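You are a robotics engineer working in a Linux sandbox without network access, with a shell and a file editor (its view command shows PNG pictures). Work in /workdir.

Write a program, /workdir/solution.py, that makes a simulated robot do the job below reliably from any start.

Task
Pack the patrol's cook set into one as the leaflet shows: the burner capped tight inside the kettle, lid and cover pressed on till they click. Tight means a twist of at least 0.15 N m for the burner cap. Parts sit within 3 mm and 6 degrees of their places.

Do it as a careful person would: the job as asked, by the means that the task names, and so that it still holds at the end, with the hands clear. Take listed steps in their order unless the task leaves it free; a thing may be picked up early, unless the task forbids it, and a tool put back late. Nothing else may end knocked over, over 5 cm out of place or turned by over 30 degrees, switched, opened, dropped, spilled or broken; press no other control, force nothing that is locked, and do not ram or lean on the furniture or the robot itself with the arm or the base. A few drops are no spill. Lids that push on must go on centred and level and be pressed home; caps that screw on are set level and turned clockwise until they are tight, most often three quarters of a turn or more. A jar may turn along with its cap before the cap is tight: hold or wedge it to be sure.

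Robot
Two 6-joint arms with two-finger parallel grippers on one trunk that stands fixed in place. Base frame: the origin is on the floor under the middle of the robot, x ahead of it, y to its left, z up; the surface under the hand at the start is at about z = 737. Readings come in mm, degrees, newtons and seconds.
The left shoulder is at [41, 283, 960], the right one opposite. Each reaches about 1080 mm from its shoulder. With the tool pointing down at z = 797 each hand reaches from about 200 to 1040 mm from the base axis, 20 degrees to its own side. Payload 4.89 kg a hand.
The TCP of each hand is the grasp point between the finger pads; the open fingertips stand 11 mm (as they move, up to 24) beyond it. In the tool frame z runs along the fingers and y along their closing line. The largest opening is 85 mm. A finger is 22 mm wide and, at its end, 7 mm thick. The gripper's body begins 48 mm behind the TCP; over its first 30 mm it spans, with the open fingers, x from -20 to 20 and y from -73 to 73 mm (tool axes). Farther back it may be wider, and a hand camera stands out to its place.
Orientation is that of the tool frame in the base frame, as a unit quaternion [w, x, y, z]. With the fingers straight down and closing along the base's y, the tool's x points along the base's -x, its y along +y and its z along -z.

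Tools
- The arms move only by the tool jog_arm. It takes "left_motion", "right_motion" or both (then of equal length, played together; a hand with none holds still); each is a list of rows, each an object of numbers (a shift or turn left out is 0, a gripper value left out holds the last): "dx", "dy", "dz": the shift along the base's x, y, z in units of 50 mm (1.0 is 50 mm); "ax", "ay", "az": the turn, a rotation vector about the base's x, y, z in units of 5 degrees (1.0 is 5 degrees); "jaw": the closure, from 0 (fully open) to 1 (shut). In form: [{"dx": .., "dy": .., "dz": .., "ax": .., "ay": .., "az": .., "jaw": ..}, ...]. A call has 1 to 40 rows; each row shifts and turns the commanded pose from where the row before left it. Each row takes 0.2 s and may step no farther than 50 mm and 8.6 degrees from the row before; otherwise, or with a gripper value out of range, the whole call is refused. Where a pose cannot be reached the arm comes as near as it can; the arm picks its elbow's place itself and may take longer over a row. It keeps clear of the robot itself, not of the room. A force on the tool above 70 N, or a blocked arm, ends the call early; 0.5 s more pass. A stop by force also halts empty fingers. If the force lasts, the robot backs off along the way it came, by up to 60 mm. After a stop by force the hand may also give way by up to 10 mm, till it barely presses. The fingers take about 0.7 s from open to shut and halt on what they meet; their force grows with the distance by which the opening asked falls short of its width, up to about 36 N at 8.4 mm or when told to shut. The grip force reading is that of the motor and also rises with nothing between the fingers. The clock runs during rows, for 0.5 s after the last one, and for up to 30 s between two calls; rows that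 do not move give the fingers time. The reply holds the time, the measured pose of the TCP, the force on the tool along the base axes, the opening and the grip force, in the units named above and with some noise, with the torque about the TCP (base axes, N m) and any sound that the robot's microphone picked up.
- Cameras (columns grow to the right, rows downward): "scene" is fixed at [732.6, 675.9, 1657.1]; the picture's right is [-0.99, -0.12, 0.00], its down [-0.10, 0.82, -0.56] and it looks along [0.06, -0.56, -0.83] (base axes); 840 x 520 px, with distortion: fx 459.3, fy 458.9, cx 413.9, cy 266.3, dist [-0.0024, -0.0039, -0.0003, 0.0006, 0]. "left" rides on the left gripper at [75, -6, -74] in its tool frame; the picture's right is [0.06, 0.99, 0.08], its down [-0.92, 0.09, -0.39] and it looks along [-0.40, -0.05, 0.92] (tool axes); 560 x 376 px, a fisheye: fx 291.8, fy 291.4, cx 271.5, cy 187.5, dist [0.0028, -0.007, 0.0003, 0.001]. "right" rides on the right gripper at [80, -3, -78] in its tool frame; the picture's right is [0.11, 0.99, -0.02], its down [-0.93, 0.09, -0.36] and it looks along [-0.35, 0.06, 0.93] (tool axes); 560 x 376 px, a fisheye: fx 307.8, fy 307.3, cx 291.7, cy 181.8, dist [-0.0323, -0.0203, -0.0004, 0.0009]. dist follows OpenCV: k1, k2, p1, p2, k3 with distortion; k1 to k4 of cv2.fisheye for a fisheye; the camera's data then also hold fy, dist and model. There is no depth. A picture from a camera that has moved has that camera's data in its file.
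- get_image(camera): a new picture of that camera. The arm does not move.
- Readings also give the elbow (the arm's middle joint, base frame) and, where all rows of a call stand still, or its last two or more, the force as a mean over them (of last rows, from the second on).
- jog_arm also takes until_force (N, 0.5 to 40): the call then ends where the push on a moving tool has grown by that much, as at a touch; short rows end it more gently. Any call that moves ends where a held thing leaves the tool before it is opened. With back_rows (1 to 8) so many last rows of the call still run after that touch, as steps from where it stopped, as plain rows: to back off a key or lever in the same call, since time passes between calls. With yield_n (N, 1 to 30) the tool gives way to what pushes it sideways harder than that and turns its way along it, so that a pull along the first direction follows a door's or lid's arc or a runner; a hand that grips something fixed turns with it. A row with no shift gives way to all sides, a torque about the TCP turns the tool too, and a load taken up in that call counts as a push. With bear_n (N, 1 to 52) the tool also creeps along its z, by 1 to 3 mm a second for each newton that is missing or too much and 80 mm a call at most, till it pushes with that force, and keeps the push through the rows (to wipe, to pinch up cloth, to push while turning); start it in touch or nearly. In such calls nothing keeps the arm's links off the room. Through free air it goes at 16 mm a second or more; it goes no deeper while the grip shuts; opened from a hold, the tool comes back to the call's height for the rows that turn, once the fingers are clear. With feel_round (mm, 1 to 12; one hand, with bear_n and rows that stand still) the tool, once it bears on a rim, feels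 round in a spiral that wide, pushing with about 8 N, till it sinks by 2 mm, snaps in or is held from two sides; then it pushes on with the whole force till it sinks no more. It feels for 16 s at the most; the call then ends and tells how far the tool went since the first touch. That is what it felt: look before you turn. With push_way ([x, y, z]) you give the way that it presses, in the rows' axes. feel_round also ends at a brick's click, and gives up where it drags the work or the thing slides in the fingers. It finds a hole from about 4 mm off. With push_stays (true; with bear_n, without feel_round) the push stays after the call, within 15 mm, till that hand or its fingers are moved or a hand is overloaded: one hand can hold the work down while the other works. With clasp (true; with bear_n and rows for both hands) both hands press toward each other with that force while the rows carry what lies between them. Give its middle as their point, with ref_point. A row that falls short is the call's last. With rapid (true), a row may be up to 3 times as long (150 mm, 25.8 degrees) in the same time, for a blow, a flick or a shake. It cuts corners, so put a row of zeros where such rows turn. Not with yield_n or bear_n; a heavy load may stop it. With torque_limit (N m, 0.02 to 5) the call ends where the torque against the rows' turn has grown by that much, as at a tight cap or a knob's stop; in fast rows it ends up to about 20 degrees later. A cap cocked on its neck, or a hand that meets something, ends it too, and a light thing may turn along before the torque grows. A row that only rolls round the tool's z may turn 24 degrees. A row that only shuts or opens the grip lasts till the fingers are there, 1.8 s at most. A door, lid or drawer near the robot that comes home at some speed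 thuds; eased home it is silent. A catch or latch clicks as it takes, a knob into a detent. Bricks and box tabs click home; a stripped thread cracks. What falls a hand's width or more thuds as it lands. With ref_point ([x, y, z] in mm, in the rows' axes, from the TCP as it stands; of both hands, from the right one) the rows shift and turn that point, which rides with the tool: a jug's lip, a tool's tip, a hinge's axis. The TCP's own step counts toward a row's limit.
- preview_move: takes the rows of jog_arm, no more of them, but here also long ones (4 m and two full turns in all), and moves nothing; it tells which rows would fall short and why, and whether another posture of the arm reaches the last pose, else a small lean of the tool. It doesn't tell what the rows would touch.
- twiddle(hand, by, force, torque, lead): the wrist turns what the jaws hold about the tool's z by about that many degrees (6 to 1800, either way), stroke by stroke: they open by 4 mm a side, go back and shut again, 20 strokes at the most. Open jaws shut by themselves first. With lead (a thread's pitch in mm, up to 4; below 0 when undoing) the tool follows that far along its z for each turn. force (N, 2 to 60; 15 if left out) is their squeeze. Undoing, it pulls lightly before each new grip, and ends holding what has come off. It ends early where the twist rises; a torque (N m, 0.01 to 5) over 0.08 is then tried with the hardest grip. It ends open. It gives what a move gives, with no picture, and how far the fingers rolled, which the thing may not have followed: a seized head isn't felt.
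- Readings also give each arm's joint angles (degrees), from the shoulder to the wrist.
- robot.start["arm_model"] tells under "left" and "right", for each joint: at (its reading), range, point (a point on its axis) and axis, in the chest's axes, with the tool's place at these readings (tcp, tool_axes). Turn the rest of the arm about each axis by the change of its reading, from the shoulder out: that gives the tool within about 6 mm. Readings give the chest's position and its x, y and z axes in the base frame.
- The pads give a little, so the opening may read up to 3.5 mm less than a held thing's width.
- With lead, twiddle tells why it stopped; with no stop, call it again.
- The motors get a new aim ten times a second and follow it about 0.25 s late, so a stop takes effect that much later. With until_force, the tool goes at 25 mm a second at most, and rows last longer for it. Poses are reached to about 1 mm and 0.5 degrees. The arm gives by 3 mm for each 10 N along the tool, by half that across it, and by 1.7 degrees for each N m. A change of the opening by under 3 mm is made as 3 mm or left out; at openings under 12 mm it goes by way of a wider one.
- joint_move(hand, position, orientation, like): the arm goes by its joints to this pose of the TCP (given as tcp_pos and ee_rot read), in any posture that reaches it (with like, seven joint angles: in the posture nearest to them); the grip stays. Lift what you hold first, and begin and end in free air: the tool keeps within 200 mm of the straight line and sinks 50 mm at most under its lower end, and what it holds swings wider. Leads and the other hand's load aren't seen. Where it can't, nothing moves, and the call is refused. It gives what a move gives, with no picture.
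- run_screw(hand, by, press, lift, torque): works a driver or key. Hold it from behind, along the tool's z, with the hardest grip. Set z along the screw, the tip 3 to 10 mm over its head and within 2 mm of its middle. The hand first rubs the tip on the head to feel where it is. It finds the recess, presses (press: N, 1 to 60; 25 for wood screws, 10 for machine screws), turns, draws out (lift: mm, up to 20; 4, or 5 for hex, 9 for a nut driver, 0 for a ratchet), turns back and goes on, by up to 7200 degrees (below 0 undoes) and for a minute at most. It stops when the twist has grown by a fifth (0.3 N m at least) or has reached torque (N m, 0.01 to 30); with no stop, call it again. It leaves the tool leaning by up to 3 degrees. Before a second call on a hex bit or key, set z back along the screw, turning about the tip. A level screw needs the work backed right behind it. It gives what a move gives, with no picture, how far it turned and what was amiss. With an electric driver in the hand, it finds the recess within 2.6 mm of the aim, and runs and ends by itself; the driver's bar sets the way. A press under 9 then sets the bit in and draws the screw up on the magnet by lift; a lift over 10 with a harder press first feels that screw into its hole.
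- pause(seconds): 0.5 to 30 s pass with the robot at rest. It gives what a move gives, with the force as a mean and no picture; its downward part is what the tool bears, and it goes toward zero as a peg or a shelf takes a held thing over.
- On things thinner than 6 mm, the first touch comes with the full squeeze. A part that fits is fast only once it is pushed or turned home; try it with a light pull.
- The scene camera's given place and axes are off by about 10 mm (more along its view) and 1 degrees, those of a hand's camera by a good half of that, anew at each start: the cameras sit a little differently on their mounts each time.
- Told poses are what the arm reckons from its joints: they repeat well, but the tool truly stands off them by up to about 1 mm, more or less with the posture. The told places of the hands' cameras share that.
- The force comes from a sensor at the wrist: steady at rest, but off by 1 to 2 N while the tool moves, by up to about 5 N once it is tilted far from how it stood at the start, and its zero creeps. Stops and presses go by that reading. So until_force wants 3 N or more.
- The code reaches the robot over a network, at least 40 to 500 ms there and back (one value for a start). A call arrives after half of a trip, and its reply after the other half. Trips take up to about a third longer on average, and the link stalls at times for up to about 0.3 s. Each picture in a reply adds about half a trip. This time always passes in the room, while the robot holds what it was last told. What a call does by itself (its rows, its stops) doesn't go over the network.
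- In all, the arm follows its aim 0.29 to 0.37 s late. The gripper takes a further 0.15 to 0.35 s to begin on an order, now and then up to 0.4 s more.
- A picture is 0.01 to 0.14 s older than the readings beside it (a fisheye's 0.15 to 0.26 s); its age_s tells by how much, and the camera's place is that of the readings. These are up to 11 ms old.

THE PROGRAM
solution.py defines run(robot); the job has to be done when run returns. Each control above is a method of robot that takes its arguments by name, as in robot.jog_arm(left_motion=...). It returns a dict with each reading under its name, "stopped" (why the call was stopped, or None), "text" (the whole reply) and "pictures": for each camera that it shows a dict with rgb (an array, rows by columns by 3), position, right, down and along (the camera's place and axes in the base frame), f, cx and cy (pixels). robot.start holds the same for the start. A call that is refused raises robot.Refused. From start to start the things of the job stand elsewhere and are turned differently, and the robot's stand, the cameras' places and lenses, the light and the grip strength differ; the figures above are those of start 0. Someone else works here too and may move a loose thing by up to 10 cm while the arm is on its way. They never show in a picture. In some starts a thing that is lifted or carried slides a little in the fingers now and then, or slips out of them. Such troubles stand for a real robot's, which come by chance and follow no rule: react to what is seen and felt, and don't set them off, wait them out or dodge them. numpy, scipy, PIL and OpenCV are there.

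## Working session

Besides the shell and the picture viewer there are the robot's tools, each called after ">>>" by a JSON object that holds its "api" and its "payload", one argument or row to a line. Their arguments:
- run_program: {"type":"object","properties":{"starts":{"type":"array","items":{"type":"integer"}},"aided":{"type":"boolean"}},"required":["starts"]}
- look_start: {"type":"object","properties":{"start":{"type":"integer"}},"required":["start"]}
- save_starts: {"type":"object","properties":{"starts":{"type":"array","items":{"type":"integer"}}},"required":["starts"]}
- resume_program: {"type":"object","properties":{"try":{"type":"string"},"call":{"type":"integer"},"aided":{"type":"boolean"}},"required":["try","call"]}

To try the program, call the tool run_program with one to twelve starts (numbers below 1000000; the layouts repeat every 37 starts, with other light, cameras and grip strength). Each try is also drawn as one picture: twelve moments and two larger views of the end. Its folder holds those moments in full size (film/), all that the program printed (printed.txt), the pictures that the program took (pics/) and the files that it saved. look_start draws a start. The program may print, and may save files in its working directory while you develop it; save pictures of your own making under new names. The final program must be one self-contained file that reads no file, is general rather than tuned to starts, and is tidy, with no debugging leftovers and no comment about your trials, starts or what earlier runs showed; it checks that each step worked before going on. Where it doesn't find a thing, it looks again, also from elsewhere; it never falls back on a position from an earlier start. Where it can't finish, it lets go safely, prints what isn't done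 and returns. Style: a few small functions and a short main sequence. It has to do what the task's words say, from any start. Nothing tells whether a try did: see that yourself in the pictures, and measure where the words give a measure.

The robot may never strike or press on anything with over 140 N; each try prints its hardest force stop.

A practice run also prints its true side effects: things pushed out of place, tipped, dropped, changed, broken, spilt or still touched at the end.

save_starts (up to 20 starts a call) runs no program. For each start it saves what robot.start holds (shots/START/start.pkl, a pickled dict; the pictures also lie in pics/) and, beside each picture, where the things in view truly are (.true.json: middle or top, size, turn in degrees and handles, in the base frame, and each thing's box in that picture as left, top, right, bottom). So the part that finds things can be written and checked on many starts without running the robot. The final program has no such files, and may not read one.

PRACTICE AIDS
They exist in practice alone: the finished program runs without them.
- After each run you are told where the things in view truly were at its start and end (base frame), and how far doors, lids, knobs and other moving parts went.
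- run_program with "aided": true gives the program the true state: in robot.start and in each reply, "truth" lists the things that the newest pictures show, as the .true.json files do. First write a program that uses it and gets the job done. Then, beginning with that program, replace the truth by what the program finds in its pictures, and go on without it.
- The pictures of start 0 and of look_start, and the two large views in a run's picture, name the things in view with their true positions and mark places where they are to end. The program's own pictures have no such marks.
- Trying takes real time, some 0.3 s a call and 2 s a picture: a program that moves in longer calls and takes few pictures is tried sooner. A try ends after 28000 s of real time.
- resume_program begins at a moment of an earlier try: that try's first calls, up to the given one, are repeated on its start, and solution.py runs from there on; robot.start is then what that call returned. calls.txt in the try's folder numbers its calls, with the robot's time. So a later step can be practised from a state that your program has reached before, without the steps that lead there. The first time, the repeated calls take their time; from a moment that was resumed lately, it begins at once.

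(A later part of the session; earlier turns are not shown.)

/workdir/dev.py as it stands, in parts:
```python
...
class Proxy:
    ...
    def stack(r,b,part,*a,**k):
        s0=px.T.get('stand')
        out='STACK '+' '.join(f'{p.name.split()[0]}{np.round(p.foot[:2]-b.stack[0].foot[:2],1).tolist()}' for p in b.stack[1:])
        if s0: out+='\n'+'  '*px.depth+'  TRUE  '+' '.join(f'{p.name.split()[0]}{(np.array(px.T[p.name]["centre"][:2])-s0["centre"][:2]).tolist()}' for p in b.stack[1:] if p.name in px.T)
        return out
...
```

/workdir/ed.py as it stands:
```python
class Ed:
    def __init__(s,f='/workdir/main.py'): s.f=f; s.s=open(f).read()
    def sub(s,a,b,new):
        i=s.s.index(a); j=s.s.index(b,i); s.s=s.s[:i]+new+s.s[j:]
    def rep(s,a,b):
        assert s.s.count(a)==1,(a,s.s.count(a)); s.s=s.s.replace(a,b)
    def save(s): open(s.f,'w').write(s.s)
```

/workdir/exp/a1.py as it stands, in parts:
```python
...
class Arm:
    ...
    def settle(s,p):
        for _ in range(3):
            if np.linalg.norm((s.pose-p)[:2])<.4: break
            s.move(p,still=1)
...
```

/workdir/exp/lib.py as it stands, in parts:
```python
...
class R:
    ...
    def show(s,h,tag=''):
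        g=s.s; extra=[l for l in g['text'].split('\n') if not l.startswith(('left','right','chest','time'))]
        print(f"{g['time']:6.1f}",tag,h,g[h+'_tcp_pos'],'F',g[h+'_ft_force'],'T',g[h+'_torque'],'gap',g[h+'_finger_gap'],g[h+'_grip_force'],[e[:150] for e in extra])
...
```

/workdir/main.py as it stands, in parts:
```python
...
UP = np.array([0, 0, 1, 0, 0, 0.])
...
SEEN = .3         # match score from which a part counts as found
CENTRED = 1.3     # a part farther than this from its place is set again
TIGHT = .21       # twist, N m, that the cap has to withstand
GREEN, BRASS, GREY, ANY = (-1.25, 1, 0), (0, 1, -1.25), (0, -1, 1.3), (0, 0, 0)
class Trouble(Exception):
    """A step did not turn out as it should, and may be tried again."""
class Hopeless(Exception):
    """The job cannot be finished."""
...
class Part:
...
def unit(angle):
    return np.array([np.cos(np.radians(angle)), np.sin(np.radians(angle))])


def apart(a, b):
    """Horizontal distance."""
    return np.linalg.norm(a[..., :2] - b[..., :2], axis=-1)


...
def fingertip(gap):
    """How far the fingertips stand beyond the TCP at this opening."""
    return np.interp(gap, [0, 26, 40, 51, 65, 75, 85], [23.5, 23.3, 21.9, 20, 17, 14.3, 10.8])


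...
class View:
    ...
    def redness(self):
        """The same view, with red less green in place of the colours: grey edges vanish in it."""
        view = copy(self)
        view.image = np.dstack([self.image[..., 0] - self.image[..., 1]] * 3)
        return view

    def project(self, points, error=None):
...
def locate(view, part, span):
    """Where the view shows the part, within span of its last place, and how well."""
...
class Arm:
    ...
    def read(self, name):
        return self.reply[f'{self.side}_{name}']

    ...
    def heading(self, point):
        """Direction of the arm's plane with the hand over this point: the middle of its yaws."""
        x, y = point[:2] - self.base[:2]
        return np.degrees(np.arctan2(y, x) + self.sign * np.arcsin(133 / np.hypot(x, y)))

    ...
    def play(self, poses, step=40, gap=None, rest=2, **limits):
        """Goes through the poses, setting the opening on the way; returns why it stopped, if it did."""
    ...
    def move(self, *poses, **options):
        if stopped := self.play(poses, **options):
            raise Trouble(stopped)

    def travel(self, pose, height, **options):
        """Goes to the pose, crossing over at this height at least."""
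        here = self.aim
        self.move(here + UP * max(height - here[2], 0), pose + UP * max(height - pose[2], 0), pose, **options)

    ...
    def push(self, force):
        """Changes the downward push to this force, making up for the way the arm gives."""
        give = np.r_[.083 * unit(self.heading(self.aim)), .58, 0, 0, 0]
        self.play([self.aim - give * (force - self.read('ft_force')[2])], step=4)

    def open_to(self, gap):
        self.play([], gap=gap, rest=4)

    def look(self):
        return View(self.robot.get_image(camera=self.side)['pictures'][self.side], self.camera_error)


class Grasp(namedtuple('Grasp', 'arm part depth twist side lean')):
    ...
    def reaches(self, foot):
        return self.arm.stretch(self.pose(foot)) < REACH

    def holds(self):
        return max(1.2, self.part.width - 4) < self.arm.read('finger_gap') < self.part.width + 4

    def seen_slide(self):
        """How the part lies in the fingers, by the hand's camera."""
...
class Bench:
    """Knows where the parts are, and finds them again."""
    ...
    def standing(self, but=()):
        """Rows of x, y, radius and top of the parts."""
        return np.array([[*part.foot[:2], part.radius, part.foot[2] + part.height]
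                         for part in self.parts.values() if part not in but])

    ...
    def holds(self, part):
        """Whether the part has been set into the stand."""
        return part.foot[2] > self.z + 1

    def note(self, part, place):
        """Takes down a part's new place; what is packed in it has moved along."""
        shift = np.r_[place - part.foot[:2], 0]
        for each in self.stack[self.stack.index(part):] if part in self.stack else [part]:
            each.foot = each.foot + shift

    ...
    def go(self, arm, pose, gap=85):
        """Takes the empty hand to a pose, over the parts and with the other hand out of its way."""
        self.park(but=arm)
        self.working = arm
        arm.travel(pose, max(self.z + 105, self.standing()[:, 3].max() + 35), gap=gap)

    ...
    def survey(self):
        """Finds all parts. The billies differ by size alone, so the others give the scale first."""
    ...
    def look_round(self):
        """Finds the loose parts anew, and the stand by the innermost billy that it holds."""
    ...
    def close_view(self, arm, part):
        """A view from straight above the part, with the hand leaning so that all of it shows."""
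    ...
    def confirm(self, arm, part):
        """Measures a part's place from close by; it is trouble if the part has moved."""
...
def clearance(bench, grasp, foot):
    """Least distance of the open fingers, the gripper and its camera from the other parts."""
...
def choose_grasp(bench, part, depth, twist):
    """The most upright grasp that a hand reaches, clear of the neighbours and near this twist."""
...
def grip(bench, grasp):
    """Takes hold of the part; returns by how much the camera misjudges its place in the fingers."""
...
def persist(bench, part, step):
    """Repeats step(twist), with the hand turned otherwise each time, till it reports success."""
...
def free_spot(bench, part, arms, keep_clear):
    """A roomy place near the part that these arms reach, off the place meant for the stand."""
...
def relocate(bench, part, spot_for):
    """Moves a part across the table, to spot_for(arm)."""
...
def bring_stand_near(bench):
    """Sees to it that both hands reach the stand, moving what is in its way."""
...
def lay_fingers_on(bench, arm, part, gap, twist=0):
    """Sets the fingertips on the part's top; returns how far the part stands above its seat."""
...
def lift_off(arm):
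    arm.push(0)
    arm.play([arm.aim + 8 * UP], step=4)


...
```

```bash
cd /workdir && python3 - <<'E'
from ed import Ed
e=Ed();sub,rep=e.sub,e.rep
rep("from dataclasses import dataclass","from dataclasses import dataclass, replace")
rep("3.85, 75.3,","3.85, 75,");rep("7.7, 69.4,","7.7, 69,");rep("11.55, 63.6,","11.55, 63.1,");rep("15.4, 45.2,","15.4, 44.9,")
rep("Part('kettle', 'small billy'","Part('kettle', 'stand'")
sub("    def redness(self):","    def project(self",'''    def filtered(self, tint):
        """The same view, showing only how strong this colour is: grey edges vanish in it."""
        view = copy(self)
        view.image = np.dstack([self.image @ np.float32(np.sign(tint))] * 3)
        return view

''')
rep("""        self.aim = way[-1] + (.25 * miss if poses and abs(miss).max() < 1.5 else 0)
""","""        self.aim = way[-1] + (.5 * miss if poses and abs(miss[2]) < 2 else 0)
""")
sub("    def feel(self, pose, step=2.5):","    def push(self",'''    def settle(self, pose):
        """Goes to a pose nearby as exactly as the arm can."""
        for _ in range(5):
            if np.linalg.norm((self.pose - pose) * [1, 1, .5, .5, .3, .3]) > .45:
                self.move(pose)

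    def feel(self, pose, slowly=10):
        """Goes down toward the pose, the last part slowly, till it touches; returns the height left."""
        heights = np.arange(0, np.clip(self.aim[2] - pose[2], 1, slowly), 1.2)[::-1]
        self.play([pose + height * UP for height in heights], step=2.5, rest=0, until_force=3.5)
        return self.pose[2] - pose[2]

''')
rep("if arm.feel(pose + 18 * UP, step=5) < 3 and arm.feel(pose - 22 * UP, step=1.5) > 3:","if arm.feel(pose + 18 * UP, slowly=1) < 3 and arm.feel(pose - 22 * UP, slowly=40) > 3:")
rep("copy(self.stack[:4][-1])","self.visible(self.stack[:4][-1])")
rep("    def park(self, but=None):",'''    def visible(self, part):
        """A copy of the part with those of its edges that show."""
        return replace(part, rings=part.rims if part in self.stack[:-1] else part.rings)

    def park(self, but=None):''')
sub("    def confirm(self, arm, part):","# ---------------------------------------------------------------- handling",'''    def confirm(self, arm, *parts):
        """Measures places from close above the first part; it is trouble if one has moved."""
        view = self.close_view(arm, parts[0])
        for part in parts:
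            if part in self.stack and part.tint != GREY:
                silhouette = replace(part, rings=[(*max(part.rings)[:2], -1)], tint=ANY)
                place, score = locate(view.filtered(part.tint), silhouette, 8)
            else:
                place, score = locate(view, self.visible(part), 8)
            if score < (SEEN / 2 if self.holds(part) else SEEN):
                self.look_round()
                raise Trouble(f'the {part.name} was not where it had been')
            self.note(part, place)


''')
sub("def grip(bench, grasp):","def persist(",'''def grip(bench, grasp):
    """Takes hold of the part, after a last look at whether it still stands there."""
    arm, part = grasp.arm, grasp.part
    pose = grasp.pose(part.foot)
    above = pose + (grasp.depth + 7) * UP
    bench.go(arm, above, gap=max(part.width + (4.5 if bench.holds(part) else 13), 13))
    arm.settle(above)
    if not bench.holds(part):
        place, score = locate(arm.look(), part, 12)
        if score < SEEN / 2 or apart(place, part.foot) > 3.5:
            raise Trouble('it has moved')
    if arm.feel(pose, slowly=1) > 2:
        raise Trouble('the fingers met something')
    arm.settle(pose)
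    arm.open_to(0)
    if not grasp.holds():
        raise Trouble('the fingers did not close on it')


def carry(bench, grasp, foot, margin=17):
    """Carries the held part over the others, to where it is about to enter its place."""
    arm, part = grasp.arm, grasp.part
    over = bench.standing(but=[part])[:, 3].max() + margin - foot[2]
    pose = grasp.pose(foot)
    arm.travel(pose + UP * (margin + 2 if part.radius < 40 else over), pose[2] + over, step=22)


def lower(grasp, foot, misjudged, drop=0):
    """Lowers the held part to foot, allowing for a slide, and feeling round for the way in."""
    arm, part = grasp.arm, grasp.part
    if not grasp.holds():
        raise Trouble('it slipped out')
    slide = grasp.seen_slide() - misjudged
    if np.linalg.norm(slide * [1, 1, .5, part.radius / 57, part.radius / 57]) < 1.6:
        slide[:] = 0
    pose = grasp.pose(foot, slide)
    for aside in [(0, 0), *1.2 * unit(np.arange(0, 360, 60)).T, *2.4 * unit(np.arange(30, 360, 45)).T]:
        aim = pose + np.r_[aside, 0, 0, 0, 0]
        arm.settle(aim + UP * (arm.aim[2] - aim[2]))
        arm.feel(aim + (drop or -5) * UP)
        height = arm.pose[2] - pose[2] - drop
        if -4 < height < 2:
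            return arm.settle(aim + UP * (height + drop + .3)) if part.wall else None
        if not 0 < height < 14:
            break
        arm.move(arm.aim + 5 * UP)
    raise Trouble(f'it came to rest {height:.0f} mm off its height')


def let_go(arm, rise):
    """Opens a little and draws the fingers off, then narrows them so that they catch nothing."""
    arm.open_to(max(arm.read('finger_gap') + 4.5, 13))
    arm.play([arm.aim + rise * UP], step=4)
    if arm.read('finger_gap') > 45:
        arm.open_to(40)


def transfer(bench, grasp, foot, drop=0):
    """Picks the part up and sets it down at foot; if that fails, puts it back where it was."""
    arm, part = grasp.arm, grasp.part
    lifted = np.r_[foot[:2], bench.z + 95]
    turned = [grasp._replace(twist=twist) for twist in range(-160, 161, 10)]
    placing = min(turned, key=lambda other: abs(other.twist - grasp.twist) + .5 * abs(other.twist)
                  - 1e4 * other.reaches(lifted) - 40 * min(clearance(bench, other, foot), 8))
    grip(bench, grasp)
    misjudged = grasp.seen_slide()
    try:
        carry(bench, placing, foot)
        lower(placing, foot, misjudged, drop)
        part.foot = foot
    except Trouble:
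        arm.open_to(0)
        if grasp.holds():
            carry(bench, grasp, part.foot, margin=35)
            lower(grasp, part.foot, misjudged)
        elif apart(arm.pose, placing.pose(foot)) < 15:
            part.foot = foot
        raise
    let_go(arm, grasp.depth + 3)


def nudge(bench, grasp, place):
    """Slides a packed part to this place."""
    arm, part = grasp.arm, grasp.part
    grip(bench, grasp)
    arm.settle(grasp.pose(np.r_[place, part.foot[2] + .7]))
    let_go(arm, grasp.depth + 3)
    bench.note(part, place)


''')
sub("def lay_fingers_on(","def lift_off(",'''def lay_fingers_on(bench, part, gap, twist=0):
    """Sets the fingertips on the part's top; returns how far the part stands above its seat."""
    arm = bench.working
    bench.confirm(arm, part)
    top = bench.z + part.seat + part.height
    pose = np.r_[part.foot[:2], top + fingertip(gap), arm.heading(part.foot) + twist, 0, 0]
    bench.go(arm, pose + 14 * UP, gap)
    arm.settle(pose + 14 * UP)
    height = arm.feel(pose - 9 * UP, slowly=16) - 9
    part.foot[2] = bench.z + part.seat + height
    return height


''')
sub("def screw_tight(","    except (Trouble, Hopeless, robot.Refused)",'''def sits_home(bench, part):
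    """Whether a part that came down by its own weight has sunk into its seat."""
    if part.wall or not bench.holds(part):
        return False
    height = lay_fingers_on(bench, part, gap=max(part.width - 28, 0))
    lift_off(bench.working)
    return abs(height) < 2


def screw_tight(bench, cap):
    """Turns the cap clockwise under the fingertips; their push keeps the burner from turning along."""
    def resists(force, torque, angle, step):
        heights.append(lay_fingers_on(bench, cap, gap=24, twist=angle / 2))
        arm.push(force)
        stopped = arm.play([arm.aim - [0, 0, angle / 180, angle, 0, 0]], step, rest=0, torque_limit=torque)
        lift_off(arm)
        return 'torque' in str(stopped)

    arm, heights = bench.working, []
    for force in (48, 48, 56, 63):
        any(resists(22, .07, 319, 8) for _ in range(3))
        if resists(force, TIGHT, 79, 4) and heights[-1] < heights[0] - 2:
            return
    raise Hopeless('the cap would not screw down tight')


def press_home(bench, lid):
    """Presses on the knob, harder and harder, till it clicks."""
    def clicked():
        return any(sound in arm.heard for arm in bench.arms for sound in ('snap', 'click'))

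    lay_fingers_on(bench, lid, gap=0)
    for force in range(10, 61, 5):
        bench.working.push(force)
        if clicked():
            break
    lift_off(bench.working)
    if not clicked():
        raise Trouble('it did not click')


def pack(bench, name, fasten=None):
    """Brings the part to the middle of its host, and fastens it if it is of that kind."""
    def step(twist):
        if not sits_home(bench, part):
            grasp = choose_grasp(bench, part, part.depth, twist)
            if grasp.lean:
                return relocate(bench, part, lambda arm: free_spot(bench, part, [arm], host.foot))
            if not bench.holds(part):
                bench.confirm(grasp.arm, host)
            bench.confirm(grasp.arm, part)
            transfer(bench, grasp, np.r_[host.foot[:2], bench.z + part.seat], part.drop)
            if part.drop:
                return sits_home(bench, part)
        if fasten:
            fasten(bench, part)
        bench.confirm(bench.working, part)
        return True

    part = bench.parts[name]
    host = bench.parts[part.host]
    for arm in bench.arms:
        arm.heard = ''
    persist(bench, part, step)
    bench.stack.append(part)


def centre(bench, name):
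    """Checks that a packed part sits in the middle of the stand, and slides it there if it doesn't."""
    def step(twist):
        bench.confirm(bench.working, stand, part)
        if apart(part.foot, stand.foot) < next(allowances):
            return True
        nudge(bench, choose_grasp(bench, part, part.depth, twist), stand.foot[:2])

    stand, part, allowances = bench.stack[0], bench.parts[name], iter(np.linspace(CENTRED, 2.8, 10))
    persist(bench, part, step)


def run(robot):
    bench = Bench(robot)
    try:
        bench.survey()
        bring_stand_near(bench)
        for name in ('large billy', 'medium billy', 'small billy', 'kettle', 'burner'):
            pack(bench, name)
            centre(bench, name)
        pack(bench, 'flame ring')
        pack(bench, 'cap', screw_tight)
        for name in ('small billy', 'kettle', 'cap'):
            centre(bench, name)
        pack(bench, 'simmer ring')
        pack(bench, 'lid', press_home)
        for name in ('small billy', 'lid'):
            centre(bench, name)
        pack(bench, 'cover', press_home)
''')
rep("CENTRED = 1.3 ","CENTRED = 1.1 ")
e.save()
E
python3 -c "import main, dev"
```

```text
(no output)
```

>>> {"api": "run_program", "payload": {
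  "starts": [116,117,118,119,120,121],
  "aided": true
}}

```text
start 116: the program ran to its end; ended at 985 s after 436 calls; force stops 0; side effects: none; picture: runs/019_start116/film.png
truly, at the start (base frame, mm): cooker stand middle [893.0, 184.0, 770.0], turned -169.0 degrees; large billy middle [642.0, 226.0, 771.0], turned -88.0 degrees; medium billy middle [749.0, -134.0, 773.0], turned -167.0 degrees; small billy middle [838.0, -273.0, 775.0], turned 162.0 degrees; camp kettle middle [793.0, 364.0, 775.0], turned 95.0 degrees; spirit burner middle [501.0, 527.0, 758.0], turned -176.0 degrees; flame ring middle [733.0, 150.0, 755.0], turned -95.0 degrees; simmer ring middle [751.0, 64.0, 753.0], turned 83.0 degrees; burner cap middle [612.0, 415.0, 756.0], turned -84.0 degrees; camp kettle lid middle [718.0, 506.0, 757.0], turned -42.0 degrees; cooker cover middle [925.0, -71.0, 782.0], turned -64.0 degrees
truly, at the end (base frame, mm): cooker stand middle [682.0, 32.0, 770.0], turned 176.0 degrees; large billy middle [683.0, 32.0, 775.0], turned -104.0 degrees; medium billy middle [684.0, 30.0, 781.0], turned -155.0 degrees; small billy middle [687.0, 30.0, 786.0], turned -179.0 degrees; camp kettle middle [688.0, 27.0, 790.0], turned 61.0 degrees; simmer ring middle [825.0, 62.0, 753.0], turned 125.0 degrees; burner cap middle [687.0, 28.0, 791.0], turned -123.0 degrees; camp kettle lid middle [718.0, 506.0, 757.0], turned -42.0 degrees; cooker cover middle [925.0, -71.0, 782.0], turned -64.0 degrees
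468s #204 kettle: the fingers met something; trying again
803s #358 small billy: the fingers met something; trying again
825s #369 small billy: the fingers met something; trying again
840s #375 small billy: the fingers met something; trying again
864s #386 small billy: the fingers met something; trying again
884s #394 small billy: the fingers met something; trying again
905s #403 small billy: the fingers met something; trying again
920s #410 small billy: the fingers met something; trying again
936s #416 small billy: the fingers met something; trying again
956s #425 small billy: the fingers met something; trying again
971s #431 small billy: the fingers met something; trying again
976s #433 Stopped: the small billy would not go to its place. Not packed: simmer ring, lid, cover.
END calls 436 pictures 96 time 984 cpu 48

start 117: the program ran to its end; ended at 891 s after 460 calls; force stops 0; side effects: none; picture: runs/019_start117/film.png
truly, at the start (base frame, mm): cooker stand middle [799.0, 47.0, 763.0], turned 83.0 degrees; large billy middle [842.0, -166.0, 765.0], turned -87.0 degrees; medium billy middle [686.0, -359.0, 767.0], turned 4.0 degrees; small billy middle [628.0, -180.0, 769.0], turned -119.0 degrees; camp kettle middle [605.0, 250.0, 769.0], turned -177.0 degrees; spirit burner middle [585.0, 449.0, 752.0], turned -45.0 degrees; flame ring middle [576.0, 102.0, 748.0], turned 167.0 degrees; simmer ring middle [656.0, 51.0, 746.0], turned 82.0 degrees; burner cap middle [704.0, 545.0, 749.0], turned -119.0 degrees; camp kettle lid middle [866.0, 428.0, 751.0], turned -95.0 degrees; cooker cover middle [777.0, 285.0, 776.0], turned -109.0 degrees
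truly, at the end (base frame, mm): cooker stand middle [795.0, 19.0, 763.0], turned 79.0 degrees; large billy middle [795.0, 19.0, 769.0], turned -74.0 degrees; cooker cover middle [795.0, 19.0, 817.0], turned -128.0 degrees
END calls 460 pictures 106 time 891 cpu 50

start 118: the program ran to its end; ended at 953 s after 449 calls; force stops 0; side effects: none; picture: runs/019_start118/film.png
truly, at the start (base frame, mm): cooker stand middle [858.0, -47.0, 772.0], turned -81.0 degrees; large billy middle [866.0, -250.0, 774.0], turned -87.0 degrees; medium billy middle [969.0, 222.0, 776.0], turned 172.0 degrees; small billy middle [681.0, -261.0, 778.0], turned -143.0 degrees; camp kettle middle [752.0, 183.0, 778.0], turned 29.0 degrees; spirit burner middle [803.0, 306.0, 761.0], turned 61.0 degrees; flame ring middle [702.0, 11.0, 757.0], turned -114.0 degrees; simmer ring middle [698.0, 390.0, 755.0], turned -82.0 degrees; burner cap middle [897.0, 82.0, 758.0], turned 82.0 degrees; camp kettle lid middle [834.0, 514.0, 759.0], turned -61.0 degrees; cooker cover middle [767.0, -487.0, 785.0], turned 65.0 degrees
truly, at the end (base frame, mm): cooker stand middle [758.0, -89.0, 772.0], turned -82.0 degrees; large billy middle [759.0, -89.0, 778.0], turned -69.0 degrees; medium billy middle [758.0, -89.0, 784.0], turned 147.0 degrees; small billy middle [759.0, -88.0, 790.0], turned -132.0 degrees; camp kettle middle [759.0, -88.0, 793.0], turned 8.0 degrees; camp kettle lid middle [759.0, -88.0, 829.0], turned -105.0 degrees; cooker cover middle [758.0, -89.0, 828.0], turned 97.0 degrees
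211s #81 large billy: it has moved; trying again
263s #113 large billy: the large billy was not where it had been; trying again
END calls 449 pictures 123 time 953 cpu 76

start 119: the program ran to its end; ended at 812 s after 343 calls; force stops 0; side effects: none; picture: runs/019_start119/film.png
truly, at the start (base frame, mm): cooker stand middle [799.0, -74.0, 773.0], turned -106.0 degrees; large billy middle [932.0, 189.0, 774.0], turned -83.0 degrees; medium billy middle [677.0, -283.0, 776.0], turned -42.0 degrees; small billy middle [765.0, -562.0, 778.0], turned -86.0 degrees; camp kettle middle [860.0, -293.0, 778.0], turned 52.0 degrees; spirit burner middle [663.0, -55.0, 761.0], turned -135.0 degrees; flame ring middle [944.0, 18.0, 757.0], turned -62.0 degrees; simmer ring middle [822.0, 314.0, 756.0], turned -169.0 degrees; burner cap middle [630.0, 303.0, 759.0], turned -51.0 degrees; camp kettle lid middle [718.0, 296.0, 760.0], turned 12.0 degrees; cooker cover middle [719.0, 111.0, 786.0], turned 61.0 degrees
truly, at the end (base frame, mm): cooker stand middle [698.0, -94.0, 773.0], turned -106.0 degrees; large billy middle [699.0, -95.0, 778.0], turned -105.0 degrees; medium billy middle [700.0, -95.0, 784.0], turned -27.0 degrees; small billy middle [699.0, -94.0, 790.0], turned -48.0 degrees; camp kettle middle [699.0, -94.0, 793.0], turned 65.0 degrees; spirit burner middle [698.0, -94.0, 780.0], turned -140.0 degrees; flame ring middle [810.0, 141.0, 764.0], turned -90.0 degrees; simmer ring middle [822.0, 314.0, 756.0], turned -169.0 degrees; burner cap middle [630.0, 303.0, 759.0], turned -51.0 degrees; camp kettle lid middle [718.0, 296.0, 760.0], turned 12.0 degrees; cooker cover middle [719.0, 111.0, 786.0], turned 61.0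 degrees
667s #284 flame ring: stopped in row 18 (left hand): the held thing left the tool; the commanded pose is now the measured one; trying again
782s #339 Stopped: not found upright on the table: flame ring. Not packed: flame ring, cap, simmer ring, lid, cover.
END calls 343 pictures 97 time 812 cpu 78

start 120: the program ran to its end; ended at 1146 s after 506 calls; force stops 0; side effects: none; picture: runs/019_start120/film.png
truly, at the start (base frame, mm): cooker stand middle [915.0, -218.0, 765.0], turned -100.0 degrees; large billy middle [790.0, -14.0, 767.0], turned 174.0 degrees; medium billy middle [979.0, 17.0, 769.0], turned 173.0 degrees; small billy middle [797.0, -649.0, 770.0], turned -176.0 degrees; camp kettle middle [750.0, -435.0, 770.0], turned 171.0 degrees; spirit burner middle [939.0, 209.0, 754.0], turned -166.0 degrees; flame ring middle [757.0, -132.0, 750.0], turned 4.0 degrees; simmer ring middle [1046.0, -279.0, 748.0], turned 162.0 degrees; burner cap middle [843.0, 252.0, 751.0], turned -80.0 degrees; camp kettle lid middle [934.0, 332.0, 752.0], turned 25.0 degrees; cooker cover middle [942.0, -450.0, 778.0], turned 11.0 degrees
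truly, at the end (base frame, mm): cooker stand middle [794.0, 3.0, 765.0], turned -82.0 degrees; large billy middle [797.0, 1.0, 770.0], turned 175.0 degrees; medium billy middle [799.0, -1.0, 776.0], turned 146.0 degrees; small billy middle [802.0, -3.0, 781.0], turned -129.0 degrees; camp kettle middle [803.0, -3.0, 785.0], turned -158.0 degrees; simmer ring middle [1046.0, -279.0, 748.0], turned 162.0 degrees; burner cap middle [802.0, -1.0, 786.0], turned -113.0 degrees; camp kettle lid middle [934.0, 332.0, 752.0], turned 25.0 degrees; cooker cover middle [942.0, -450.0, 778.0], turned 11.0 degrees
664s #302 burner: it came to rest 3 mm off its height; trying again
955s #431 small billy: the fingers met something; trying again
971s #437 small billy: the fingers met something; trying again
991s #445 small billy: the fingers met something; trying again
1007s #451 small billy: the fingers met something; trying again
1028s #459 small billy: the fingers met something; trying again
1050s #467 small billy: the fingers met something; trying again
1074s #478 small billy: the fingers met something; trying again
1090s #484 small billy: the fingers met something; trying again
1110s #492 small billy: the fingers met something; trying again
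1133s #501 small billy: the fingers met something; trying again
1137s #503 Stopped: the small billy would not go to its place. Not packed: simmer ring, lid, cover.
END calls 506 pictures 106 time 1146 cpu 51

start 121: the program ran to its end; ended at 1051 s after 476 calls; force stops 0; side effects: none; picture: runs/019_start121/film.png
truly, at the start (base frame, mm): cooker stand middle [892.0, -113.0, 768.0], turned -128.0 degrees; large billy middle [777.0, 150.0, 770.0], turned 71.0 degrees; medium billy middle [722.0, -445.0, 772.0], turned 113.0 degrees; small billy middle [956.0, 210.0, 774.0], turned -176.0 degrees; camp kettle middle [674.0, -257.0, 774.0], turned 41.0 degrees; spirit burner middle [705.0, -83.0, 757.0], turned 22.0 degrees; flame ring middle [741.0, -5.0, 753.0], turned 172.0 degrees; simmer ring middle [811.0, 286.0, 751.0], turned -152.0 degrees; burner cap middle [747.0, 372.0, 754.0], turned 166.0 degrees; camp kettle lid middle [984.0, 388.0, 755.0], turned 114.0 degrees; cooker cover middle [910.0, -357.0, 781.0], turned -101.0 degrees
truly, at the end (base frame, mm): cooker stand middle [736.0, -117.0, 768.0], turned -126.0 degrees; large billy middle [736.0, -117.0, 774.0], turned 52.0 degrees; medium billy middle [736.0, -117.0, 779.0], turned 140.0 degrees; small billy middle [736.0, -117.0, 785.0], turned 158.0 degrees; camp kettle middle [735.0, -117.0, 789.0], turned 50.0 degrees; camp kettle lid middle [735.0, -117.0, 823.0], turned 78.0 degrees; cooker cover middle [736.0, -117.0, 822.0], turned -83.0 degrees
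END calls 476 pictures 112 time 1051 cpu 49
```

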